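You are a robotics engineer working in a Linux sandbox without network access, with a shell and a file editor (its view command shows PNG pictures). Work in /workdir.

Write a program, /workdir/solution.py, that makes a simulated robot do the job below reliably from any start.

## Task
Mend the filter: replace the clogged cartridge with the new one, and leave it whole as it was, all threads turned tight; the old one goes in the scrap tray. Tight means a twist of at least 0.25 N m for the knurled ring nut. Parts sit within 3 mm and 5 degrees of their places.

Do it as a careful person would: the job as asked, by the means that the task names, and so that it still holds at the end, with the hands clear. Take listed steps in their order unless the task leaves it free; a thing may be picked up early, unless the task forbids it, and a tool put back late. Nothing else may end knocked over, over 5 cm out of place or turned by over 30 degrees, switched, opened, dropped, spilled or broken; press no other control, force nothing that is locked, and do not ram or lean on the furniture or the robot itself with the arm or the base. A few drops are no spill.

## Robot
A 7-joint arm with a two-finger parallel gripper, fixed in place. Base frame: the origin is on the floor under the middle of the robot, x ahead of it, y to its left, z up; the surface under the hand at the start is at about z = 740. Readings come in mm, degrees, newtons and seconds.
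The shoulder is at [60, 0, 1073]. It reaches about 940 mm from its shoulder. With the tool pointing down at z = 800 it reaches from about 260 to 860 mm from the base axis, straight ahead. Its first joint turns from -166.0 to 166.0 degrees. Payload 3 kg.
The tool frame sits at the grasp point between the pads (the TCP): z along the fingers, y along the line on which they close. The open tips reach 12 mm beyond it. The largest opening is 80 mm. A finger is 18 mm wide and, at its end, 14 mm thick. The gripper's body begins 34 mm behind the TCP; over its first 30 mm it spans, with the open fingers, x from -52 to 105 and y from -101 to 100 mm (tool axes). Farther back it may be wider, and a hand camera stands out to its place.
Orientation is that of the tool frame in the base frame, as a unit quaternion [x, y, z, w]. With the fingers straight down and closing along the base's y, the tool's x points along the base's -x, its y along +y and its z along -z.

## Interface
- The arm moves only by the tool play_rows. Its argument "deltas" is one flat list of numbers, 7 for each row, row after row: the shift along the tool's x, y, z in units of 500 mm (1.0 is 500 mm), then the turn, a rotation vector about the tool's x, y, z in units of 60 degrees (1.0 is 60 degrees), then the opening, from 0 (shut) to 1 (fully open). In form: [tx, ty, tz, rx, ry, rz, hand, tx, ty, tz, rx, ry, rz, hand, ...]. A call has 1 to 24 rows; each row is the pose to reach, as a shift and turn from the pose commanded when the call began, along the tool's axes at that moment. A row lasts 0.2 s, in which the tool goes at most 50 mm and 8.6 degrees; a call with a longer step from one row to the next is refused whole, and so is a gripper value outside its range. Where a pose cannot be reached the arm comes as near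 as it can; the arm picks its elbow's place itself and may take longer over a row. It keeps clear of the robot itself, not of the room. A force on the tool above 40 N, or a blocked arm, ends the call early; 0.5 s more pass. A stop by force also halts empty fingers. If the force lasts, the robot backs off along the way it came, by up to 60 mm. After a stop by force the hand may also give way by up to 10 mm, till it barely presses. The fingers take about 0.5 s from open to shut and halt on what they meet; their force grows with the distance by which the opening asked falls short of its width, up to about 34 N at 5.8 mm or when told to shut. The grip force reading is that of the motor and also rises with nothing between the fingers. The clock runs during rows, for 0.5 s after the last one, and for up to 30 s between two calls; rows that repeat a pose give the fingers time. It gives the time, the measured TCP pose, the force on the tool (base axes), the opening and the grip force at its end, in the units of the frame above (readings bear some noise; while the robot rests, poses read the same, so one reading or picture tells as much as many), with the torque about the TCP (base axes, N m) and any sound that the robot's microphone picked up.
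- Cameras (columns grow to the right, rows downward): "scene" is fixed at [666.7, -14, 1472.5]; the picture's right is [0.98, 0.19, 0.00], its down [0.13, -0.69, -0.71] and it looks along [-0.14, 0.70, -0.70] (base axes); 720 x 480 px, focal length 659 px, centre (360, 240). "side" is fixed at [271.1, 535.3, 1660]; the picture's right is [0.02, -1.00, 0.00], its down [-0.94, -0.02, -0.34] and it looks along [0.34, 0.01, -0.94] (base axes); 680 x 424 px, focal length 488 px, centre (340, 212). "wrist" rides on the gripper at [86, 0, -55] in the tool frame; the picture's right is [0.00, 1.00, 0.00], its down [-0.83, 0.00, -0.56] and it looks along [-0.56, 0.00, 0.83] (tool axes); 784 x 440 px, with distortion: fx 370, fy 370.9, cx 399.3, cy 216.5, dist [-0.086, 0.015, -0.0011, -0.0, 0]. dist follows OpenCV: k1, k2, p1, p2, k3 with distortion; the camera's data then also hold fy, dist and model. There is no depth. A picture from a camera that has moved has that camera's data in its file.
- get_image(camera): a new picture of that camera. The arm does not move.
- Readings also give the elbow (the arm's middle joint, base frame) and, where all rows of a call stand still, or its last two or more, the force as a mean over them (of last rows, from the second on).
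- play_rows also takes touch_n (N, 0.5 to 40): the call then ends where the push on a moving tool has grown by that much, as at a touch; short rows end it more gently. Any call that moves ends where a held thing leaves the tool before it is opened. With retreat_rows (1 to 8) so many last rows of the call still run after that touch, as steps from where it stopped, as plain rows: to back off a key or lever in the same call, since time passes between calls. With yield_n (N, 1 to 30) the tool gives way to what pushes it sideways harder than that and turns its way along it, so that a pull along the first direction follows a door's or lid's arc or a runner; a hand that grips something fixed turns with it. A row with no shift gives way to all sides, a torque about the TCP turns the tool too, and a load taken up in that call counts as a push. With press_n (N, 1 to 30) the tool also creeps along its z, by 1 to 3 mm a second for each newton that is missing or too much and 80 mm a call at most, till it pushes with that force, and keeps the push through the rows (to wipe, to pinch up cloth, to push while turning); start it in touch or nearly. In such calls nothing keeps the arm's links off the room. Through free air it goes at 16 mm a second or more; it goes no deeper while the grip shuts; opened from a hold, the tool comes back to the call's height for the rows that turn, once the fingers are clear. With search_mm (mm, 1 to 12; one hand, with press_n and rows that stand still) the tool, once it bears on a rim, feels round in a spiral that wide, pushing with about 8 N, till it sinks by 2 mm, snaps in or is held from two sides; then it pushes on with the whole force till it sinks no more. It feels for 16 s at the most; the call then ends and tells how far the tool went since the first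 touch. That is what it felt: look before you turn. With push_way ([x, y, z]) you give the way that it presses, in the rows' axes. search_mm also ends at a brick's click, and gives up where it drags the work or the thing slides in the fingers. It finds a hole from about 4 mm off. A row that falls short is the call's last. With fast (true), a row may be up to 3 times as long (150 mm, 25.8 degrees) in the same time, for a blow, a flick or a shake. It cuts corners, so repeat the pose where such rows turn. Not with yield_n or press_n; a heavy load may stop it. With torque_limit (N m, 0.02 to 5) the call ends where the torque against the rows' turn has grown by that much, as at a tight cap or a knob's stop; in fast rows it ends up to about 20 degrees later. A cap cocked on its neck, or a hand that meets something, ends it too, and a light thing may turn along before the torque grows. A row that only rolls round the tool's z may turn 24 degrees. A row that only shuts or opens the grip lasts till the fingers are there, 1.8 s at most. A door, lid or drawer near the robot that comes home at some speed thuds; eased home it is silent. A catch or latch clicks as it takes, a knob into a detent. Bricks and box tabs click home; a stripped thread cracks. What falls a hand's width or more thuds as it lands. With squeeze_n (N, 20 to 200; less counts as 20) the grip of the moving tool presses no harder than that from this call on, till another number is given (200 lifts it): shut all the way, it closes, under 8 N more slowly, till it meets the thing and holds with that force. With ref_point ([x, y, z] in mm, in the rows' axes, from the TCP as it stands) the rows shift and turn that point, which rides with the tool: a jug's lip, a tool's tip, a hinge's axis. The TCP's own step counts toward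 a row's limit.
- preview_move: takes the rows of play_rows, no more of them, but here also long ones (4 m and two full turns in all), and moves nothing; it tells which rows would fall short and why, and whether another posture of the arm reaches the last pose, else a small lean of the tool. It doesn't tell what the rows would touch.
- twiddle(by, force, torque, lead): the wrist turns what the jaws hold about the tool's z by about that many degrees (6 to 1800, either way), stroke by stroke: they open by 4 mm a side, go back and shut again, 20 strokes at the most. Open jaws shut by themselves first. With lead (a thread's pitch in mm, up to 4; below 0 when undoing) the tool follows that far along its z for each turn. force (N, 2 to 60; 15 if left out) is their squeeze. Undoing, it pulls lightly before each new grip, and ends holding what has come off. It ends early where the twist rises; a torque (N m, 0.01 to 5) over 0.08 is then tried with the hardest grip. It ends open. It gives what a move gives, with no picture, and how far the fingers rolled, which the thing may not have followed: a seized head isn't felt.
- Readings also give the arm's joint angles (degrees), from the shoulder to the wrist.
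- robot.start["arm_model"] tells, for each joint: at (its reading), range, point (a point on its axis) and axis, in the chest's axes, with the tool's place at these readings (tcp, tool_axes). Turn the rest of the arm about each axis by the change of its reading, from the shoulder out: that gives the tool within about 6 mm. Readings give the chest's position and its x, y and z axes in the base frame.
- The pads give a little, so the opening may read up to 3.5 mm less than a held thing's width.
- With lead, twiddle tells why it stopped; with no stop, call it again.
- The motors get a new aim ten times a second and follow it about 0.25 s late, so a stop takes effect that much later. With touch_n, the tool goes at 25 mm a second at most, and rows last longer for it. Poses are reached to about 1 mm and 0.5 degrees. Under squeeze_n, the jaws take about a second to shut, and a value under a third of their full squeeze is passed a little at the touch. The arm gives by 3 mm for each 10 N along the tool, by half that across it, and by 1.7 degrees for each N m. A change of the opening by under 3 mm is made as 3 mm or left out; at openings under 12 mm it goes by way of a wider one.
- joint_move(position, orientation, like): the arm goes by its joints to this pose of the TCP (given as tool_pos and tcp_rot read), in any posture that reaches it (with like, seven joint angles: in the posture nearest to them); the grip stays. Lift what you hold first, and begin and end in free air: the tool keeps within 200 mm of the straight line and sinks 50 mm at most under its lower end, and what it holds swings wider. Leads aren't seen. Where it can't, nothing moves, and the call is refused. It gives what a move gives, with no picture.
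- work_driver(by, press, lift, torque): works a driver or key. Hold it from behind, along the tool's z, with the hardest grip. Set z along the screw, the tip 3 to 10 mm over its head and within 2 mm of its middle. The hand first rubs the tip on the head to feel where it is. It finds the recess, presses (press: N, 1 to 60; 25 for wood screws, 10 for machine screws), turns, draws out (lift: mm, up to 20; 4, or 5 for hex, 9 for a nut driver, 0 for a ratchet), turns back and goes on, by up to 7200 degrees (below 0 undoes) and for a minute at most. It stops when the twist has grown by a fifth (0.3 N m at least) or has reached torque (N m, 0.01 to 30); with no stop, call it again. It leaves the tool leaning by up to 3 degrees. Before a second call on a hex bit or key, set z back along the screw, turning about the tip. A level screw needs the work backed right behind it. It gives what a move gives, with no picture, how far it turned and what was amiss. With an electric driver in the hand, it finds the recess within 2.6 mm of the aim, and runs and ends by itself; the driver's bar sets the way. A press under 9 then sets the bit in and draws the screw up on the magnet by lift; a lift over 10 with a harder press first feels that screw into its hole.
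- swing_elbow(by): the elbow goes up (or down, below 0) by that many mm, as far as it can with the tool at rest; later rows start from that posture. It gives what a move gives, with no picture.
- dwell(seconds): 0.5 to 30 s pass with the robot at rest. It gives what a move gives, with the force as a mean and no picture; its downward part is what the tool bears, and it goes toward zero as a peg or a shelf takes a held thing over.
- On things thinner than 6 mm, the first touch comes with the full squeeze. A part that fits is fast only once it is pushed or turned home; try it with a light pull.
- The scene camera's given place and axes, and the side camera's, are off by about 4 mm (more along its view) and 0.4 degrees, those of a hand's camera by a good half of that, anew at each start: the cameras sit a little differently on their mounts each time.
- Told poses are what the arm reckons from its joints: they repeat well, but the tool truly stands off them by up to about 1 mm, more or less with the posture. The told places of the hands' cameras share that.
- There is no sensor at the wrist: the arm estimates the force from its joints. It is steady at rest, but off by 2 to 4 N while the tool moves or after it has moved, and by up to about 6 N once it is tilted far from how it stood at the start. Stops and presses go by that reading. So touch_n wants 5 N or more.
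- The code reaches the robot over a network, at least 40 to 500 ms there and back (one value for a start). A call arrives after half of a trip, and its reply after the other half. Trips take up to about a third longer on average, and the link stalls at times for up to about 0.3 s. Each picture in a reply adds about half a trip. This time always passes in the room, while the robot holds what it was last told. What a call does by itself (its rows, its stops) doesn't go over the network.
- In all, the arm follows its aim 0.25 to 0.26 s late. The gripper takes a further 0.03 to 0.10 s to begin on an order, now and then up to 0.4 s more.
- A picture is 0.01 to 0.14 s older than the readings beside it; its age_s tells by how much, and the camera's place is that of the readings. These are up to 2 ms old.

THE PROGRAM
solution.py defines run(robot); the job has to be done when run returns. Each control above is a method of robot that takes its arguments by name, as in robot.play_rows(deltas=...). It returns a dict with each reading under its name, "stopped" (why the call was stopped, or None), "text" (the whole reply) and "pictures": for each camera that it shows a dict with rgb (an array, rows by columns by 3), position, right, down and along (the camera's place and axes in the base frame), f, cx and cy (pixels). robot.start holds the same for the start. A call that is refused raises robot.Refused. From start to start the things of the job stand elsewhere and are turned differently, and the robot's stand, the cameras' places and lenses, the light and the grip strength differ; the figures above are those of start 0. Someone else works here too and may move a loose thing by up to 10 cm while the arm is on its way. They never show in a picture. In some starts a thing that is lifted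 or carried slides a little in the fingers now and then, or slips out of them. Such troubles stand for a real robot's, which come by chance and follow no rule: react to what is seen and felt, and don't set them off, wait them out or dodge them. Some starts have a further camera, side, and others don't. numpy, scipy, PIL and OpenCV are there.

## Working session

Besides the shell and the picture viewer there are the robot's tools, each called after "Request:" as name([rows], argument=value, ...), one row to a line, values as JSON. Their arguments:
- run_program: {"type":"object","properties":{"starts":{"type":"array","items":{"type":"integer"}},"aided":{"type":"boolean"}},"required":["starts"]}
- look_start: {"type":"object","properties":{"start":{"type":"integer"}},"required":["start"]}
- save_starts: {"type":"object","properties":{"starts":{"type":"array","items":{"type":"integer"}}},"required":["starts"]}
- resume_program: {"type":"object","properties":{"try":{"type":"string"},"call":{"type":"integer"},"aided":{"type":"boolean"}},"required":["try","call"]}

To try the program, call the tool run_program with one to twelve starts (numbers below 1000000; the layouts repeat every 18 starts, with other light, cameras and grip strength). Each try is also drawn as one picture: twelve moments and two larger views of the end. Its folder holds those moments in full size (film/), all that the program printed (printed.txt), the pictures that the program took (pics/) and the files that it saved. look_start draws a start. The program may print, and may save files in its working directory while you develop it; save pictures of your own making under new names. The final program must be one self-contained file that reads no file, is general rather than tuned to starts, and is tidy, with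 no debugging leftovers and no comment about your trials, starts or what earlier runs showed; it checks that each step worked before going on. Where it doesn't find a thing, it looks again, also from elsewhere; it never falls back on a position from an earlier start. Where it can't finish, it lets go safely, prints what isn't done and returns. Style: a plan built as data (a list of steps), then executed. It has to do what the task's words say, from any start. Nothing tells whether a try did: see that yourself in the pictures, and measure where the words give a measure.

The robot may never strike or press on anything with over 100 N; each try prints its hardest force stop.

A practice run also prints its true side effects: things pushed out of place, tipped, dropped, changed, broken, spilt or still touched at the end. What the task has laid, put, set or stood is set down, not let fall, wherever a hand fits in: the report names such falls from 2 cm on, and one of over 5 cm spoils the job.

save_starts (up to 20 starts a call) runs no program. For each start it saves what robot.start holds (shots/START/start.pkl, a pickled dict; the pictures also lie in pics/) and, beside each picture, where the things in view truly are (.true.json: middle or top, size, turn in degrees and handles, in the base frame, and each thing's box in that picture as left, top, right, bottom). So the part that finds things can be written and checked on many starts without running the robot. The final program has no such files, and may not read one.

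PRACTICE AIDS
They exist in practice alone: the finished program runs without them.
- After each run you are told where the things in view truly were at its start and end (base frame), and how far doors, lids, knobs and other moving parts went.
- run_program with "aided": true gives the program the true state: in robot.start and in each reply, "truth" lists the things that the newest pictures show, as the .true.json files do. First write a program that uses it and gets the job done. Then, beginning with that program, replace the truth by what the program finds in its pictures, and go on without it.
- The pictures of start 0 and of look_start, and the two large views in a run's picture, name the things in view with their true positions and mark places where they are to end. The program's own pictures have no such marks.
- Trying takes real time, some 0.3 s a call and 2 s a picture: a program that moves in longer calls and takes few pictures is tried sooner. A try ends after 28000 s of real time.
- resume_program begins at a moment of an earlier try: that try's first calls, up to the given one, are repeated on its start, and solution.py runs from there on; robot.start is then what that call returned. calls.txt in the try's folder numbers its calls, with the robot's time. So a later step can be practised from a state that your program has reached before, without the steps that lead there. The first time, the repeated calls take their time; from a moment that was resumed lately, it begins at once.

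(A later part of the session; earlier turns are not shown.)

Request:
run_program(starts=[200,201,202,203,204,205,206,207,208,209,210,211], aided=true)

```text
start 200: the program ran to its end; ended at 907 s after 577 calls; force stops 0; side effects: none; picture: runs/026_start200/film.png
truly, at the start (base frame, mm): new cartridge middle [775.0, -321.0, 767.0], turned 144.0 degrees; filter dome middle [640.0, -150.0, 827.0], turned -90.0 degrees; knurled ring nut middle [640.0, -150.0, 793.0], turned -90.0 degrees; clogged cartridge middle [640.0, -150.0, 817.0], turned -90.0 degrees; oilf scrap top [579.0, 111.0, 744.0], turned -63.0 degrees; scrap tray middle [579.0, 111.0, 754.0], turned -63.0 degrees
truly, at the end (base frame, mm): new cartridge middle [640.0, -150.0, 817.0], turned 146.0 degrees; filter dome middle [641.0, -150.0, 827.0], turned -108.0 degrees; knurled ring nut middle [640.0, -150.0, 804.0], turned 68.0 degrees; clogged cartridge middle [582.0, 111.0, 759.0], turned -49.0 degrees; oilf scrap top [579.0, 111.0, 744.0], turned -63.0 degrees; scrap tray middle [579.0, 111.0, 754.0], turned -63.0 degrees

start 201: the program ran to its end; ended at 1028 s after 694 calls; force stops 0; side effects: none; picture: runs/026_start201/film.png
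truly, at the start (base frame, mm): new cartridge middle [682.0, 276.0, 767.0], turned 169.0 degrees; filter dome middle [594.0, 382.0, 827.0], turned -45.0 degrees; knurled ring nut middle [594.0, 382.0, 793.0], turned -45.0 degrees; clogged cartridge middle [594.0, 382.0, 817.0], turned -45.0 degrees; oilf scrap top [426.0, 487.0, 744.0], turned -40.0 degrees; scrap tray middle [426.0, 487.0, 754.0], turned -40.0 degrees
truly, at the end (base frame, mm): new cartridge middle [705.0, 327.0, 755.0], turned 37.0 degrees; filter dome middle [500.0, 293.0, 777.0], turned -52.0 degrees; knurled ring nut middle [499.0, 293.0, 749.0], turned 133.0 degrees; clogged cartridge middle [429.0, 494.0, 771.0], turned -39.0 degrees; oilf scrap top [426.0, 487.0, 744.0], turned -40.0 degrees; scrap tray middle [426.0, 487.0, 754.0], turned -40.0 degrees
Trouble while trying to fit the new cartridge: the new cartridge is no longer where it was
Trouble while trying to fit the new cartridge: the new cartridge is nowhere to be seen
Trouble while trying to fit the new cartridge: the new cartridge is nowhere to be seen
Trouble while trying to fit the new cartridge: the new cartridge is nowhere to be seen
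Trouble while trying to fit the new cartridge: the new cartridge is nowhere to be seen
Trouble while trying to fit the new cartridge: the new cartridge is nowhere to be seen
Not done fit the new cartridge the new cartridge is nowhere to be seen

start 202: the program ran to its end; ended at 703 s after 462 calls; force stops 0; side effects: none; picture: runs/026_start202/film.png
truly, at the start (base frame, mm): new cartridge middle [654.0, -174.0, 767.0], turned -79.0 degrees; filter dome middle [640.0, -50.0, 827.0], turned -90.0 degrees; knurled ring nut middle [640.0, -50.0, 793.0], turned -90.0 degrees; clogged cartridge middle [640.0, -50.0, 817.0], turned -90.0 degrees; oilf scrap top [655.0, 142.0, 744.0], turned -74.0 degrees
truly, at the end (base frame, mm): new cartridge middle [644.0, -97.0, 801.0], turned -79.0 degrees; filter dome middle [510.0, -55.0, 777.0], turned -84.0 degrees; knurled ring nut middle [509.0, -55.0, 749.0], turned 127.0 degrees; clogged cartridge middle [660.0, 141.0, 771.0], turned -87.0 degrees; oilf scrap top [655.0, 142.0, 744.0], turned -74.0 degrees; scrap tray middle [655.0, 142.0, 754.0], turned -74.0 degrees; leaflet middle [876.0, -147.0, 873.0], turned -98.0 degrees
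Trouble while trying to fit the new cartridge: the fingers met something above the new cartridge
Trouble while trying to fit the new cartridge: the new cartridge is no longer where it was
Trouble while trying to fit the new cartridge: the hand cannot get at the new cartridge
Trouble while trying to fit the new cartridge: the new cartridge is no longer where it was
Trouble while trying to fit the new cartridge: the hand cannot get at the new cartridge
Trouble while trying to fit the new cartridge: the new cartridge is no longer where it was
Not done fit the new cartridge the new cartridge is no longer where it was

start 203: the program ran to its end; ended at 1351 s after 902 calls; force stops 0; side effects: none; picture: runs/026_start203/film.png
truly, at the start (base frame, mm): new cartridge middle [522.0, 338.0, 767.0], turned -121.0 degrees; filter dome middle [594.0, 453.0, 827.0], turned -45.0 degrees; knurled ring nut middle [594.0, 453.0, 793.0], turned -45.0 degrees; clogged cartridge middle [594.0, 453.0, 817.0], turned -45.0 degrees; oilf scrap top [442.0, 611.0, 744.0], turned -11.0 degrees; scrap tray middle [442.0, 611.0, 754.0], turned -11.0 degrees
truly, at the end (base frame, mm): new cartridge middle [594.0, 453.0, 817.0], turned -122.0 degrees; filter dome middle [411.0, 498.0, 777.0], turned -122.0 degrees; knurled ring nut middle [485.0, 456.0, 749.0], turned 6.0 degrees; clogged cartridge middle [444.0, 613.0, 771.0], turned -33.0 degrees; oilf scrap top [442.0, 611.0, 744.0], turned -11.0 degrees; scrap tray middle [442.0, 611.0, 754.0], turned -11.0 degrees
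Trouble while trying to set the dome and its nut aside: stopped in row 3: the force on the tool changed by as much as was asked; the commanded pose now lies on the row's line, as far along as the tool got
Trouble while trying to put the dome and its nut back: the dome is nowhere to be seen
Trouble while trying to put the dome and its nut back: the dome is nowhere to be seen
Trouble while trying to put the dome and its nut back: the dome is nowhere to be seen
Trouble while trying to put the dome and its nut back: the dome is nowhere to be seen
Trouble while trying to put the dome and its nut back: the dome is nowhere to be seen
Trouble while trying to put the dome and its nut back: the dome is nowhere to be seen
Not done put the dome and its nut back the dome is nowhere to be seen

start 204: the program ran to its end; ended at 1182 s after 881 calls; force stops 1, the hardest at 43 N; side effects: none; picture: runs/026_start204/film.png
truly, at the start (base frame, mm): new cartridge middle [564.0, -715.0, 767.0], turned 64.0 degrees; filter dome middle [523.0, -594.0, 827.0], turned -135.0 degrees; knurled ring nut middle [523.0, -594.0, 793.0], turned -135.0 degrees; clogged cartridge middle [523.0, -594.0, 817.0], turned -135.0 degrees; oilf scrap top [571.0, -369.0, 744.0], turned -94.0 degrees
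truly, at the end (base frame, mm): new cartridge middle [524.0, -594.0, 817.0], turned 8.0 degrees; filter dome middle [313.0, -1087.0, 763.0], turned -22.0 degrees; knurled ring nut middle [436.0, -527.0, 749.0], turned 53.0 degrees; clogged cartridge middle [570.0, -368.0, 771.0], turned -118.0 degrees; oilf scrap top [571.0, -369.0, 744.0], turned -94.0 degrees; scrap tray middle [571.0, -369.0, 754.0], turned -94.0 degrees
Trouble while trying to put the dome and its nut back: the dome is nowhere to be seen
Trouble while trying to put the dome and its nut back: the dome is nowhere to be seen
Trouble while trying to put the dome and its nut back: the dome is nowhere to be seen
Trouble while trying to put the dome and its nut back: the dome is nowhere to be seen
Trouble while trying to put the dome and its nut back: the dome is nowhere to be seen
Trouble while trying to put the dome and its nut back: the dome is nowhere to be seen
Not done put the dome and its nut back the dome is nowhere to be seen

start 205: the program ran to its end; ended at 755 s after 486 calls; force stops 0; side effects: oilf old was dropped, not set down; picture: runs/026_start205/film.png
truly, at the start (base frame, mm): new cartridge middle [543.0, -407.0, 767.0], turned -72.0 degrees; filter dome middle [640.0, -150.0, 827.0], turned -90.0 degrees; knurled ring nut middle [640.0, -150.0, 793.0], turned -90.0 degrees; clogged cartridge middle [640.0, -150.0, 817.0], turned -90.0 degrees; oilf scrap top [638.0, 96.0, 744.0], turned -71.0 degrees; scrap tray middle [638.0, 96.0, 754.0], turned -71.0 degrees; leaflet middle [855.0, -245.0, 873.0], turned -108.0 degrees
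truly, at the end (base frame, mm): new cartridge middle [640.0, -150.0, 817.0], turned -52.0 degrees; filter dome middle [640.0, -149.0, 827.0], turned -110.0 degrees; knurled ring nut middle [640.0, -150.0, 804.0], turned 73.0 degrees; clogged cartridge middle [621.0, 128.0, 770.0], turned -40.0 degrees; oilf scrap top [638.0, 96.0, 744.0], turned -71.0 degrees; scrap tray middle [638.0, 96.0, 754.0], turned -71.0 degrees; leaflet middle [855.0, -245.0, 873.0], turned -108.0 degrees

start 206: the program ran to its end; ended at 828 s after 450 calls; force stops 0; side effects: none; picture: runs/026_start206/film.png
truly, at the start (base frame, mm): new cartridge middle [693.0, -441.0, 767.0], turned 73.0 degrees; filter dome middle [640.0, -200.0, 827.0], turned -90.0 degrees; knurled ring nut middle [640.0, -200.0, 793.0], turned -90.0 degrees; clogged cartridge middle [640.0, -200.0, 817.0], turned -90.0 degrees; oilf scrap top [567.0, 39.0, 744.0], turned -55.0 degrees
truly, at the end (base frame, mm): new cartridge middle [640.0, -200.0, 817.0], turned 54.0 degrees; filter dome middle [640.0, -200.0, 827.0], turned -98.0 degrees; knurled ring nut middle [640.0, -200.0, 804.0], turned 120.0 degrees; clogged cartridge middle [579.0, 2.0, 771.0], turned -70.0 degrees; oilf scrap top [567.0, 39.0, 744.0], turned -55.0 degrees; scrap tray middle [567.0, 39.0, 754.0], turned -55.0 degrees

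start 207: the program ran to its end; ended at 811 s after 528 calls; force stops 0; side effects: none; picture: runs/026_start207/film.png
truly, at the start (base frame, mm): new cartridge middle [607.0, 378.0, 767.0], turned -37.0 degrees; filter dome middle [594.0, 523.0, 827.0], turned -45.0 degrees; knurled ring nut middle [594.0, 523.0, 793.0], turned -45.0 degrees; clogged cartridge middle [594.0, 523.0, 817.0], turned -45.0 degrees; oilf scrap top [344.0, 663.0, 744.0], turned -14.0 degrees
truly, at the end (base frame, mm): new cartridge middle [594.0, 524.0, 817.0], turned -42.0 degrees; filter dome middle [595.0, 524.0, 827.0], turned -45.0 degrees; knurled ring nut middle [594.0, 523.0, 804.0], turned 137.0 degrees; clogged cartridge middle [346.0, 668.0, 759.0], turned 21.0 degrees; oilf scrap top [344.0, 663.0, 744.0], turned -14.0 degrees; scrap tray middle [344.0, 663.0, 754.0], turned -14.0 degrees; leaflet middle [671.0, 749.0, 873.0], turned -49.0 degrees

start 208: the program ran to its end; ended at 753 s after 483 calls; force stops 0; side effects: none; picture: runs/026_start208/film.png
truly, at the start (base frame, mm): new cartridge middle [679.0, 233.0, 767.0], turned 116.0 degrees; filter dome middle [590.0, 250.0, 827.0], turned -90.0 degrees; knurled ring nut middle [590.0, 250.0, 793.0], turned -90.0 degrees; clogged cartridge middle [590.0, 250.0, 817.0], turned -90.0 degrees; oilf scrap top [592.0, 420.0, 744.0], turned -101.0 degrees
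truly, at the end (base frame, mm): new cartridge middle [590.0, 250.0, 817.0], turned -28.0 degrees; filter dome middle [590.0, 250.0, 827.0], turned -75.0 degrees; knurled ring nut middle [590.0, 250.0, 804.0], turned 125.0 degrees; clogged cartridge middle [593.0, 422.0, 771.0], turned -108.0 degrees; oilf scrap top [592.0, 420.0, 744.0], turned -101.0 degrees; scrap tray middle [592.0, 420.0, 754.0], turned -101.0 degrees

start 209: the program ran to its end; ended at 1111 s after 791 calls; force stops 0; side effects: none; picture: runs/026_start209/film.png
truly, at the start (base frame, mm): new cartridge middle [602.0, 274.0, 767.0], turned 145.0 degrees; filter dome middle [665.0, 382.0, 827.0], turned -45.0 degrees; knurled ring nut middle [665.0, 382.0, 793.0], turned -45.0 degrees; clogged cartridge middle [665.0, 382.0, 817.0], turned -45.0 degrees; oilf scrap top [515.0, 508.0, 744.0], turned -4.0 degrees
truly, at the end (base frame, mm): new cartridge middle [665.0, 382.0, 817.0], turned 140.0 degrees; filter dome middle [1022.0, 164.0, 763.0], turned 18.0 degrees; knurled ring nut middle [563.0, 360.0, 749.0], turned 20.0 degrees; clogged cartridge middle [515.0, 512.0, 759.0], turned -146.0 degrees; oilf scrap top [515.0, 509.0, 744.0], turned -4.0 degrees; scrap tray middle [515.0, 509.0, 754.0], turned -4.0 degrees
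Trouble while trying to put the dome and its nut back: the dome is nowhere to be seen
Trouble while trying to put the dome and its nut back: the dome is nowhere to be seen
Trouble while trying to put the dome and its nut back: the dome is nowhere to be seen
Trouble while trying to put the dome and its nut back: the dome is nowhere to be seen
Trouble while trying to put the dome and its nut back: the dome is nowhere to be seen
Trouble while trying to put the dome and its nut back: the dome is nowhere to be seen
Not done put the dome and its nut back the dome is nowhere to be seen

start 210: the program ran to its end; ended at 1346 s after 854 calls; force stops 0; side effects: oilf old was dropped, not set down; picture: runs/026_start210/film.png
truly, at the start (base frame, mm): new cartridge middle [683.0, 608.0, 767.0], turned -142.0 degrees; filter dome middle [559.0, 488.0, 827.0], turned -45.0 degrees; knurled ring nut middle [559.0, 488.0, 793.0], turned -45.0 degrees; clogged cartridge middle [559.0, 488.0, 817.0], turned -45.0 degrees; oilf scrap top [454.0, 628.0, 744.0], turned -40.0 degrees
truly, at the end (base frame, mm): new cartridge middle [559.0, 488.0, 817.0], turned 166.0 degrees; filter dome middle [470.0, 414.0, 774.0], turned -44.0 degrees; knurled ring nut middle [479.0, 423.0, 749.0], turned 87.0 degrees; clogged cartridge middle [456.0, 647.0, 759.0], turned -114.0 degrees; oilf scrap top [453.0, 628.0, 744.0], turned -40.0 degrees; scrap tray middle [453.0, 628.0, 754.0], turned -40.0 degrees
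Trouble while trying to put the dome and its nut back: the dome is nowhere to be seen
Trouble while trying to put the dome and its nut back: the dome is nowhere to be seen
Trouble while trying to put the dome and its nut back: the dome is nowhere to be seen
Trouble while trying to put the dome and its nut back: the dome is nowhere to be seen
Trouble while trying to put the dome and its nut back: the dome is nowhere to be seen
Trouble while trying to put the dome and its nut back: the dome is nowhere to be seen
Not done put the dome and its nut back the dome is nowhere to be seen

start 211: the program ran to its end; ended at 862 s after 542 calls; force stops 0; side effects: none; picture: runs/026_start211/film.png
truly, at the start (base frame, mm): new cartridge middle [603.0, 164.0, 767.0], turned -18.0 degrees; filter dome middle [594.0, 382.0, 827.0], turned -45.0 degrees; knurled ring nut middle [594.0, 382.0, 793.0], turned -45.0 degrees; clogged cartridge middle [594.0, 382.0, 817.0], turned -45.0 degrees; oilf scrap top [476.0, 562.0, 744.0], turned -9.0 degrees
truly, at the end (base frame, mm): new cartridge middle [594.0, 382.0, 817.0], turned 29.0 degrees; filter dome middle [595.0, 382.0, 827.0], turned -43.0 degrees; knurled ring nut middle [594.0, 382.0, 804.0], turned 168.0 degrees; clogged cartridge middle [477.0, 565.0, 771.0], turned -28.0 degrees; oilf scrap top [476.0, 562.0, 744.0], turned -9.0 degrees; scrap tray middle [476.0, 562.0, 754.0], turned -9.0 degrees
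```

```bash
cd /workdir && ls && ls src runs && wc -l src/*.py && cat src/10_head.py src/20_arm.py
```

```text
__pycache__
base.py
build.sh
data.py
dev.py
dev_solution.py
e1.py
e2.py
ed.py
final.sh
final_solution.py
k1.py
kin.py
lg.sh
lib.py
log.txt
mkdrop.sh
mkres.py
mont.py
old
pics
pk.py
runs
shots
slides.py
solution.py
src
start0
summ.py
t_coarse.py
t_col.py
t_filter.py
t_fine.py
t_fine2.py
t_grip.py
t_part.py
t_ref.py
t_show.py
t_shows.py
tw.sh
v
vis.py
runs:
002_start4
003_start4
004_start4
005_start4
006_start4
007_start4
008_start4
009_start4
010_start0
010_start1
010_start12
011_start10
011_start11
011_start12
011_start13
011_start16
011_start2
011_start3
011_start5
011_start6
011_start7
011_start8
011_start9
013_start4
014_start4
015_start12
015_start2
015_start4
015_start6
016_start0
016_start1
016_start10
016_start14
016_start15
016_start16
016_start6
016_start9
017_start1
017_start15
017_start39
017_start41
017_start43
017_start44
017_start47
017_start49
017_start53
017_start9
018_start1
018_start12
018_start15
018_start39
018_start43
018_start44
019_start100
019_start101
019_start102
019_start103
019_start104
019_start105
019_start106
019_start107
019_start108
019_start109
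019_start110
019_start111
020_start105
021_start1000
021_start1001
021_start1002
021_start1003
021_start1004
021_start1005
021_start1006
021_start1007
021_start1008
021_start1009
021_start1010
021_start1011
022_start1001
022_start1006
022_start1008
023_start1001
024_start1001
025_start1001
025_start1003
025_start1007
025_start1008
025_start1009
025_start1010
026_start200
026_start201
026_start202
026_start203
026_start204
026_start205
026_start206
026_start207
026_start208
026_start209
026_start210
026_start211
tmp

src:
10_head.py
20_arm.py
30_room.py
40_view.py
50_find.py
60_hand.py
70_job.py
dev_drop.py
dev_log.py
  100 src/10_head.py
  165 src/20_arm.py
  171 src/30_room.py
  151 src/40_view.py
  183 src/50_find.py
  415 src/60_hand.py
  361 src/70_job.py
   39 src/dev_drop.py
   21 src/dev_log.py
 1606 total
"""Replaces the clogged cartridge of a heating oil filter.

The dome stands too high for the fingers to reach the ring nut from above, so the hand takes the
nut at a slant and swings round the dome, stroke by stroke. The loose nut then rides on the dome's
flange, and both are lifted off and put back together. The cameras tell where things are to within
a few millimetres; the close fits come from touching the filter and from gripping crosswise.

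Lengths are in mm, angles in degrees. A hand pose is (x, y, z, yaw, tilt): the fingers always close
along a level line; yaw is the heading of the hand's camera side, and a tilt above zero leans the
fingers towards that side.
"""
from collections import deque
from contextlib import contextmanager, suppress
from dataclasses import dataclass, field
from itertools import islice, product

import cv2
import numpy as np
from scipy.spatial.transform import Rotation

UP = np.array([0.0, 0.0, 1.0])
ROUGH_BENCH = 740.0
FINGER_TIP = 12.0

# Sizes of the things; heights on the filter count from the bench.
PLATE = (150.0, 90.0, 6.0)
SEAT, NECK_TOP, SPIGOT_TOP = 50.0, 58.0, 72.0
NUT_RADIUS, NUT_HEIGHT, NUT_HANG = 30.0, 18.0, 6.0
NUT_TIGHT, PITCH = 53.0, 2.0
DOME_RADIUS, DOME_HEIGHT = 21.0, 74.0
CARTRIDGE_RADIUS, CARTRIDGE_HEIGHT = 15.0, 55.0
TRAY, TRAY_FLOOR = (130.0, 100.0, 28.0), 4.0
LEAFLET_WIDTH, LEAFLET_LENGTH, LEAFLET_LEAN = 420.0, 310.0, 35.0

NAMES = {"old": "the clogged cartridge", "new": "the new cartridge", "dome": "the dome"}


class Trouble(Exception):
    """A step did not work; the plan may try it again."""


def heading(degrees):
    angle = np.radians(degrees)
    return np.array([np.cos(angle), np.sin(angle), 0.0])


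def bearing(vector):
    return float(np.degrees(np.arctan2(vector[1], vector[0])))


def apart(first, second):
    """The level distance between two points."""
    return float(np.hypot(first[0] - second[0], first[1] - second[1]))


def level_axes(yaw):
    return np.column_stack([heading(yaw), heading(yaw + 90.0), UP])


def hand_axes(pose):
    side, lean = heading(pose[3]), np.radians(pose[4])
    x = side * np.cos(lean) + UP * np.sin(lean)
    z = side * np.sin(lean) - UP * np.cos(lean)
    return np.column_stack([x, heading(pose[3] - 90.0), z])


def hand_pose(point, yaw, tilt=0.0):
    return np.array([point[0], point[1], point[2], yaw, tilt], float)


def raised(pose, by):
    return pose + np.array([0.0, 0.0, by, 0.0, 0.0])


def turned(pose, by):
    return pose + np.array([0.0, 0.0, 0.0, by, 0.0])


def between(start, goal, step, turn):
    """Poses on the straight way to goal, at most step and turn from each other."""
    change = goal - start
    count = int(np.ceil(max(np.linalg.norm(change[:3]) / step, np.hypot(*change[3:]) / turn, 0.01)))
    return [start + change * (k + 1) / count for k in range(count)]


def ring(centre, axis, radius, count=16):
    x, y, z = axis
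    first = np.array([y, -x, 0.0] if abs(z) < 0.9 else [0.0, z, -y])
    first /= np.linalg.norm(first)
    second = np.array([[0.0, -z, y], [z, 0.0, -x], [-y, x, 0.0]]) @ first
    angles = np.arange(count)[:, None] * (2.0 * np.pi / count)
    return centre + radius * (np.cos(angles) * first + np.sin(angles) * second)


def grid(xs, ys, zs):
    return np.array(list(product(xs, ys, zs)), float)


def block(length, width, height):
    return grid((-length / 2.0, length / 2.0), (-width / 2.0, width / 2.0), (0.0, height))


# ---------------------------------------------------------------- the arm

def hand_solids(opening):
    """Convex pieces of the hand as points on their surfaces, in the tool frame."""
    reach, across = opening / 2.0, np.linspace(-102.0, 102.0, 18)
    tip = grid((-9, 0, 9), (reach, reach + 7, reach + 14), (-6, 3, FINGER_TIP))
    root = np.vstack([grid((-10, 10), (reach + 4, reach + 15), [-6]), grid((-10, 10), (reach + 14, reach + 27), (-34, -22))])
    body = np.vstack([grid((-half, 0, half), across, [z]) for half, z in ((17, -34), (23, -55), (29, -78), (29, -100))])
    box = grid((-53, -40), (-18, 0, 18), (-43, -62, -82))
    camera = np.vstack([grid([x], (-14, 0, 14), [z]) for x, z in ((96, -47), (103, -57), (110, -68), (89, -83), (73, -62), (84, -54))])
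    bracket = np.vstack([grid([x], (-8, 8), [x / 2 - 104]) for x in (35, 48, 60, 72)])
    wrist = np.vstack([ring(z * UP, UP, radius) for z, radius in ((-110, 46), (-160, 50), (-210, 60))])
    return [tip, root, tip * [1, -1, 1], root * [1, -1, 1], body, box, camera, bracket, wrist]


def hand_skin(opening):
    return np.vstack(hand_solids(opening))


PALM = np.vstack(hand_solids(0.0)[4:])


class Arm:
    """Moves the hand through poses and keeps track of the pose that is commanded."""

    def __init__(self, robot):
        self.robot = robot
        self.reading = robot.start
        self.shoulder = np.array(robot.start["arm_model"]["point"][0]) + robot.start["chest position"]
        self.opening = min(80.0, robot.start["width"])
        self.trust_reading()

    @property
    def place(self):
        return np.array(self.reading["tool_pos"], float)

    @property
    def axes(self):
        return Rotation.from_quat(self.reading["tcp_rot"]).as_matrix()

    @property
    def force(self):
        return np.array(self.reading["wrist_force"], float)

    @property
    def twist(self):
        """The torque about the vertical."""
        return self.reading["ft_torque"][2]

    @property
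    def width(self):
        return self.reading["width"]

    @property
    def wrist_bend(self):
        return self.reading["joint angles"][5]

    @property
    def fell_short(self):
        return "out of reach" in self.reading["text"]

    def solids(self):
        """Convex pieces of the whole arm, fingers first."""
        elbow, wrist = np.array(self.reading["elbow"]), self.place - 220.0 * self.axes[:, 2]
        ball = np.vstack([ring(np.zeros(3), axis, 1.0, 8) for axis in np.eye(3)])
        return [*(solid @ self.axes.T + self.place for solid in hand_solids(self.width)),
                np.vstack([wrist + 100.0 * ball, elbow + 90.0 * ball]),
                np.vstack([elbow + 90.0 * ball, self.shoulder + 110.0 * ball])]

    def radial(self, point):
        return bearing(point[:3] - self.shoulder)

    def plain(self, point):
        """The pose with the fingers down and the hand's camera towards the robot."""
        return hand_pose(point, self.radial(point) + 180.0)

    def unwound(self, point, yaw):
        """The same yaw, counted so that the wrist can roll there from the plain pose."""
        least = self.radial(point) + 45.0
        return least + (yaw - least) % 360.0

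    def stretch(self, pose):
        """How far the wrist is from the shoulder."""
        return float(np.linalg.norm(pose[:3] - 207.0 * hand_axes(pose)[:, 2] - self.shoulder))

    def trust_reading(self):
        """Takes the measured pose as the commanded one, as after a stop."""
        axes = self.aim_axes = self.axes
        yaw = bearing(axes[:, 1]) + 90.0
        tilt = np.degrees(np.arctan2(axes[:, 2] @ heading(yaw), -axes[2, 2]))
        self.aim = hand_pose(self.place, self.unwound(self.place, yaw), tilt)

    def deltas(self, rows):
        values = []
        for pose, opening in rows:
            turn = Rotation.from_matrix(self.aim_axes.T @ hand_axes(pose)).as_rotvec(degrees=True)
            values += [*(self.aim_axes.T @ (pose[:3] - self.aim[:3]) / 500.0), *(turn / 60.0), opening / 80.0]
        return [float(value) for value in values]

    def rows(self, poses, step, turn=7.0):
        return [(pose, self.opening) for start, goal in zip([self.aim, *poses], poses) for pose in between(start, goal, step, turn)]

    def reaches(self, poses):
        """Whether the arm can go through these poses from where it is."""
        for coarseness in (1.0, 1.4, 2.0, 3.0, 5.0):
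            rows = self.rows(poses, 40.0 * coarseness, 7.0 * coarseness)
            if len(rows) <= 24:
                break
        rows = [rows[k] for k in np.unique(np.linspace(len(rows) - 1, 0, 24).round().astype(int))]
        try:
            return "fall short" not in self.robot.preview_move(deltas=self.deltas(rows))["text"]
        except self.robot.Refused:
            return False

    def play(self, rows, **options):
        """Runs (pose, opening) rows. Tells whether all of them ran."""
        for first in range(0, len(rows), 24):
            batch = rows[first:first + 24]
            self.reading = self.robot.play_rows(deltas=self.deltas(batch), **options)
            self.opening = batch[-1][1]
            LOG(self, 'play', batch[-1][0], options)
            if self.reading["stopped"] or self.fell_short:
                self.trust_reading()
                return False
            self.aim = batch[-1][0].copy()
            self.aim_axes = hand_axes(self.aim)
        return True

    def follow(self, poses, step=30.0, **options):
        """Goes straight from pose to pose. Tells whether it came to the last one."""
        return self.play(self.rows(poses, step), **options)

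    def move(self, poses, step=30.0, **options):
        """Like follow, where nothing is meant to be in the way."""
        if not self.follow(poses, step, **options):
            raise Trouble(self.reading["stopped"] or "a pose is out of the arm's reach")

    def set_opening(self, opening):
        self.play([(self.aim, opening)] * 2)

    def shutting(self, pose, width):
        """Rows that shut the fingers on something that wide without striking it."""
        return [(pose, opening) for opening in (width + 9.0, width + 5.5, width + 2.0, width - 1.5, 0.0) if opening < self.opening]

    def raise_elbow(self):
        """Brings the elbow back over the line from shoulder to hand, if it has sunk to one side."""
        if abs(self.reading["joint angles"][2]) > 20.0:
            self.reading = self.robot.swing_elbow(by=200.0)
            LOG(self, 'elbow', self.aim, {})
            if self.reading["stopped"]:
                self.trust_reading()

    def take_plain_posture(self, point):
        pose = self.plain(point)
        self.reading = self.robot.joint_move(
            position=pose[:3].tolist(), like=[self.radial(point), 0.0, 0.0, 125.0, 0.0, 50.0, 0.0],
            orientation=Rotation.from_matrix(hand_axes(pose)).as_quat().tolist())
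        LOG(self, 'joint', pose, {})
        self.trust_reading()

    def resync(self, share=0.5):
        """In free air, draws the record of the commanded place towards the measured one."""
        self.aim[:3] += share * (self.place - self.aim[:3])
```

```bash
cd /workdir && cat src/30_room.py src/40_view.py
```

```text
# ---------------------------------------------------------------- what stands on the bench

def outside(*excess):
    """The signed distance from a shape, from how far points lie beyond each pair of its faces."""
    return np.sqrt(sum(np.maximum(each, 0.0) ** 2 for each in excess)) + np.minimum(np.max(excess, axis=0), 0.0)


def block_distance(local, length, width, height):
    x, y, z = np.moveaxis(local, -1, 0)
    return outside(np.abs(x) - length / 2.0, np.abs(y) - width / 2.0, z - height)


@dataclass
class Fixture:
    """Something that rests flat on the bench: the middle of its foot, and its turn."""
    foot: np.ndarray
    yaw: float

    def local(self, points):
        return (points - self.foot) @ level_axes(self.yaw)

    def world(self, points):
        return np.asarray(points, float) @ level_axes(self.yaw).T + self.foot

    def holds(self, point, size, margin=0.0):
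        return bool(np.all(np.abs(self.local(point)[:2]) < np.array(size[:2]) / 2.0 - margin))


@dataclass
class Part:
    """A cartridge, or the dome with its nut: the middle of its lower face, and the way to its top."""
    kind: str
    foot: np.ndarray
    axis: np.ndarray = field(default_factory=UP.copy)

    @property
    def radius(self):
        return DOME_RADIUS if self.kind == "dome" else CARTRIDGE_RADIUS

    @property
    def height(self):
        return DOME_HEIGHT if self.kind == "dome" else CARTRIDGE_HEIGHT

    @property
    def sections(self):
        """Its cylinders as (from, to, radius)."""
        nut = [(-NUT_HANG, NUT_HEIGHT, NUT_RADIUS)] if self.kind == "dome" else []
        return [(0.0, self.height, self.radius), *nut]

    @property
    def middle(self):
        return self.along(self.height / 2.0)

    @property
    def grip_point(self):
        return self.along(self.height - self.radius if self.axis[2] > -0.9 else self.radius)

    @property
    def upright(self):
        return self.axis[2] > 0.9

    @property
    def upright_tilt(self):
        """Of a part in the hand: the hand's tilt at which it is upright."""
        return float(np.degrees(np.arctan2(self.axis[0], -self.axis[2])))

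    @property
    def can_stand(self):
        """Of a part in the hand: whether the hand can stand it on the bench."""
        return abs(self.axis[1]) < 0.7 and abs(self.upright_tilt) < 70.0 and ((PALM - self.foot) @ self.axis).min() > 5.0

    @property
    def level_tilt(self):
        """Of a part in the hand: the hand's tilt at which it lies level."""
        return 0.0 if abs(self.axis[1]) > 0.7 else self.upright_tilt % 180.0 - 90.0

    def width(self, closing):
        """How wide it is between fingers that close along that way."""
        return self.height if abs(self.axis @ closing) > 0.7 else 2.0 * self.radius

    def centred(self, middle, axis):
        axis = axis / np.linalg.norm(axis)
        return Part(self.kind, middle - axis * self.height / 2.0, axis)

    def along(self, distance):
        return self.foot + distance * self.axis

    def rings(self, distances, radius):
        return np.vstack([ring(self.along(distance), self.axis, radius) for distance in distances])

    def skin(self):
        return np.vstack([self.rings(np.linspace(low, high, 3), radius) for low, high, radius in self.sections])

    def distance(self, points):
        along = (points - self.foot) @ self.axis
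        across = np.linalg.norm(points - self.foot - along[..., None] * self.axis, axis=-1)
        return np.min([outside(across - radius, np.maximum(low - along, along - high))
                       for low, high, radius in self.sections], axis=0)

    def in_hand(self, place, axes):
        return Part(self.kind, (self.foot - place) @ axes, self.axis @ axes)

    def in_room(self, place, axes):
        return Part(self.kind, place + axes @ self.foot, axes @ self.axis)


class Room:
    """Where things are, and how far the hand stays from them."""

    def __init__(self):
        self.filter = self.tray = self.leaflet = None
        self.parts = {}

    @property
    def bench(self):
        return self.filter.foot[2]

    def on_axis(self, height):
        return self.filter.foot + height * UP

    def on_filter(self, part):
        return part.upright and apart(part.foot, self.filter.foot) < 8.0 and part.foot[2] < self.bench + SPIGOT_TOP + 3.0

    def in_tray(self, point):
        return self.tray is not None and self.tray.holds(point, TRAY, 8.0)

    def floor(self, x, y):
        """The point on which something would rest there."""
        point = np.array([x, y, self.bench])
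        return point + UP * (TRAY_FLOOR if self.in_tray(point) else PLATE[2] if self.filter.holds(point, PLATE) else 0.0)

    def distance(self, points, ignore=()):
        local = self.filter.local(points)
        across, height = np.hypot(local[..., 0], local[..., 1]), local[..., 2]
        gaps = [height + 1000.0 * ("bench" in ignore)]
        if "filter" not in ignore:
            gaps += [block_distance(local, *PLATE[:2], PLATE[2] + 3.0), block_distance(local, 146.0, 32.0, 32.0),
                     outside(across - 29.0, height - NECK_TOP), outside(across - 6.0, height - SPIGOT_TOP)]
        if self.tray and "tray" not in ignore:
            local = self.tray.local(points)
            hollow = block_distance(local, TRAY[0] - 12.0, TRAY[1] - 12.0, 1000.0)
            gaps.append(np.maximum(block_distance(local, *TRAY), -hollow))
        if self.leaflet:
            x, y, z = np.moveaxis(self.leaflet.local(points), -1, 0)
            sine, cosine = np.sin(np.radians(LEAFLET_LEAN)), np.cos(np.radians(LEAFLET_LEAN))
            gaps.append(outside(np.abs(x) - LEAFLET_WIDTH / 2.0, z * sine - y * cosine, z - LEAFLET_LENGTH * cosine) - 10.0)
        gaps += [part.distance(points) for kind, part in self.parts.items() if kind not in ignore]
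        return np.min(gaps, axis=0)

    def clearance(self, pose, skin, ignore=(), heights=(0.0,)):
        """The least distance of the hand from anything, at a pose and at heights above it."""
        points = skin @ hand_axes(pose).T + pose[:3]
        return float(self.distance(points + np.array(heights)[:, None, None] * UP, ignore).min())

    def lowest(self, pose, skin, margin):
        """The height from which on up the hand keeps the margin from everything."""
        heights = self.bench + np.arange(15.0, 400.0, 10.0)
        points = skin @ hand_axes(pose).T + pose[:3] * [1, 1, 0]
        tight = self.distance(points + heights[:, None, None] * UP).min(axis=1) < margin
        return heights[min(np.flatnonzero(tight).max(initial=-1) + 1, len(heights) - 1)]

    def route(self, start, goal, skin, margin=12.0):
        """Poses by way of above start and above goal, as low as keeps the margin from everything."""
        poses = np.array([start, *between(start, goal, 14.0, 7.0)])
        floor = np.pad([self.lowest(pose, skin, margin) for pose in poses], 1, mode="edge")
        floor = np.maximum(np.max([floor[:-2], floor[1:-1], floor[2:]], axis=0), min(start[2], goal[2]))
        poses[:, 2] = np.minimum(np.maximum.accumulate(floor), np.maximum.accumulate(floor[::-1])[::-1])
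        bends = np.r_[True, np.abs(np.diff(poses[:, 2], 2)) > 1e-6, True]
        return [*poses[bends], goal]


# ---------------------------------------------------------------- pictures

def above(values, level, softness):
    return np.clip((values - level) / (2.0 * softness) + 0.5, 0.0, 1.0)


def sample(image, pixels):
    pixels = np.asarray(pixels, np.float32)
    return cv2.remap(image, pixels[..., 0], pixels[..., 1], cv2.INTER_LINEAR, borderMode=cv2.BORDER_REPLICATE)


def outline(pixels):
    """The convex outline of pixels, clockwise in the picture."""
    return cv2.convexHull(pixels.astype(np.float32))[:, 0]


def colour_shares(rgb):
    """How much each pixel looks like each of the materials, judged against the picture's greys."""
    lowest, highest = rgb.min(axis=2), rgb.max(axis=2)
    greys = rgb[(lowest > 50.0) & (highest < np.minimum(245.0, 1.5 * lowest))]
    grey = np.median(greys, axis=0) if len(greys) > 500 else np.full(3, 160.0, np.float32)
    red, green, blue = cv2.split(cv2.GaussianBlur(rgb / grey, (0, 0), 0.7) + 0.02)
    light = np.maximum(np.maximum(red, green), blue)
    yellowness, hue = 1.0 - blue / green, green / red
    warm = above(1.0 / hue, 0.97, 0.03) * above(hue, 0.45, 0.05) * above(yellowness / np.maximum(1.0 - hue, 0.02), 0.9, 0.15)
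    gold = warm * above(yellowness, 0.54, 0.08) * above(light, 0.27, 0.06)
    amber = warm * above(yellowness, 0.18, 0.04) * above(light, 0.45, 0.08)
    dark = 1.0 - above(light, 0.25 + 0.13 * above(hue, 0.38, 0.06), 0.05)
    return {
        "light": light,
        "green": above(1.0 - 1.0 / hue, 0.13, 0.05) * above(yellowness, 0.0, 0.04) * above(light, 0.12, 0.05),
        "red": above(1.0 / hue, 2.3, 0.3) * (1.0 - above(yellowness, 0.55, 0.08)) * above(light, 0.2, 0.06),
        "gold": gold,
        "amber": np.maximum(gold, amber),
        "dark": dark * above(1.0 / hue, 1.05, 0.08),
    }


class View:
    """One picture with its camera, less what the given solids hide in it."""

    def __init__(self, picture, hiding=()):
        self.axes = np.column_stack([picture["right"], picture["down"], picture["along"]])
        self.place = self.told_place = np.array(picture["position"], float)
        self.focal = np.array([picture["f"], picture.get("fy", picture["f"])])
        self.centre = np.array([picture["cx"], picture["cy"]])
        self.distortion = np.array(picture.get("dist", np.zeros(5)), float)
        self.share = colour_shares(picture["rgb"].astype(np.float32))
        self.seen = 1.0 - self.covered(hiding)

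    def shift_camera(self, offset):
        self.place = self.told_place + self.axes @ offset

    def depth(self, points):
        return (points - self.place) @ self.axes[:, 2]

    def project(self, points):
        local = (points - self.place) @ self.axes
        x, y = np.clip(local[:, :2] / np.maximum(local[:, 2:], 1.0), -4.0, 4.0).T
        k1, k2, p1, p2, k3 = self.distortion
        square = np.minimum(x * x + y * y, 2.5)
        gain = 1.0 + square * (k1 + square * (k2 + square * k3))
        bent = np.column_stack([x * gain + 2.0 * p1 * x * y + p2 * (square + 2.0 * x * x),
                                y * gain + 2.0 * p2 * x * y + p1 * (square + 2.0 * y * y)])
        return bent * self.focal + self.centre

    def on_level(self, pixel, z):
        """Where the ray through a pixel meets the height z."""
        flat = cv2.undistortPoints(((pixel - self.centre) / self.focal).reshape(1, 1, 2), np.eye(3), self.distortion)
        ray = self.axes @ np.append(flat, 1.0)
        return self.place + ray * (z - self.place[2]) / min(ray[2], -1e-3)

    def covered(self, solids, grow=3):
        """The mask of the pixels that convex solids cover."""
        mask = np.zeros(self.share["light"].shape, np.float32)
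        for solid in solids:
            solid = solid[self.depth(solid) > 20.0]
            if len(solid) > 2:
                cv2.fillConvexPoly(mask, np.round(outline(self.project(solid))).astype(np.int32), 1.0)
        return cv2.dilate(mask, np.ones((2 * grow + 1, 2 * grow + 1), np.uint8))


class Tally:
    """Sums how much of one colour a picture shows inside convex outlines."""

    def __init__(self, view, colour, ignoring=()):
        self.view = view
        seen = view.seen * (1.0 - view.covered(ignoring))
        self.share = view.share[colour] * seen
        self.sums = np.pad(np.cumsum(np.dstack([self.share, seen]), axis=1), ((1, 1), (1, 0), (0, 0)))

    def patches(self, z, least=40):
        """Where the largest patches of the colour are if they lie at the height z."""
        mask = cv2.morphologyEx((self.share > 0.5).astype(np.uint8), cv2.MORPH_OPEN, np.ones((3, 3)))
        mask = cv2.morphologyEx(mask, cv2.MORPH_CLOSE, np.ones((7, 7)))
        _, _, stats, centres = cv2.connectedComponentsWithStats(mask)
        areas = stats[:, cv2.CC_STAT_AREA]
        return [self.view.on_level(centres[k], z) for k in np.argsort(-areas)[:20] if k > 0 and areas[k] >= least]

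    def inside(self, corners):
        """The amount of the colour and the area in sight, by integrating round the outline."""
        steps = np.concatenate([corners[1:], corners[:1]]) - corners
        count = 2 + 160 // len(corners)
        points = corners[:, None] + steps[:, None] * ((np.arange(count) + 0.5) / count)[:, None]
        return steps[:, 1] @ sample(self.sums, points + [0.5, 1.0]).sum(axis=1) / count

    def match(self, solid, face=None):
        """Near 1 where the colour fills the solid's outline, bar one face, and ends there; 0 if unseen."""
        if self.view.depth(solid).min() < 30.0:
            return 0.0
        corners = outline(self.view.project(solid))
        area = cv2.contourArea(corners)
        if area < max(30.0, 0.005 * cv2.arcLength(corners, True) ** 2):
            return 0.0
        colour, seen = self.inside(corners)
        spill = self.inside(1.3 * corners - 0.3 * corners.mean(axis=0))[0] - colour
        if face is not None:
            corners = outline(self.view.project(face))
            on_face, face_seen = self.inside(corners)
            colour, seen, spill = colour - on_face, seen - face_seen, spill + on_face
            area = max(area - cv2.contourArea(corners), 0.3 * area)
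        return float(colour - 0.12 * seen - spill) / area


def climb(score, start, steps, rounds=5):
    """Pattern search with steps that halve from round to round. Gives the best score and values."""
    best = np.array(start, float)
    value, moves = score(best), np.diag(np.asarray(steps, float))
    for _ in range(rounds):
        for _ in range(10):
            before = value
            for move in np.vstack([moves, -moves]):
                trial = score(best + move)
                if trial > value:
                    best, value = best + move, trial
            if value == before:
                break
        moves /= 2.0
    return value, best


def best_fit(build, score, seeds, steps, count=3):
    """Climbs from the most promising seeds. Gives the best score and the thing that build made for it."""
    def rate(values):
        return score(build(*values))

    fits = [climb(rate, seed, steps) for seed in sorted(seeds, key=rate, reverse=True)[:count]]
    value, values = max(fits, key=lambda fit: fit[0], default=(0.0, None))
    return value, None if values is None else build(*values)
```

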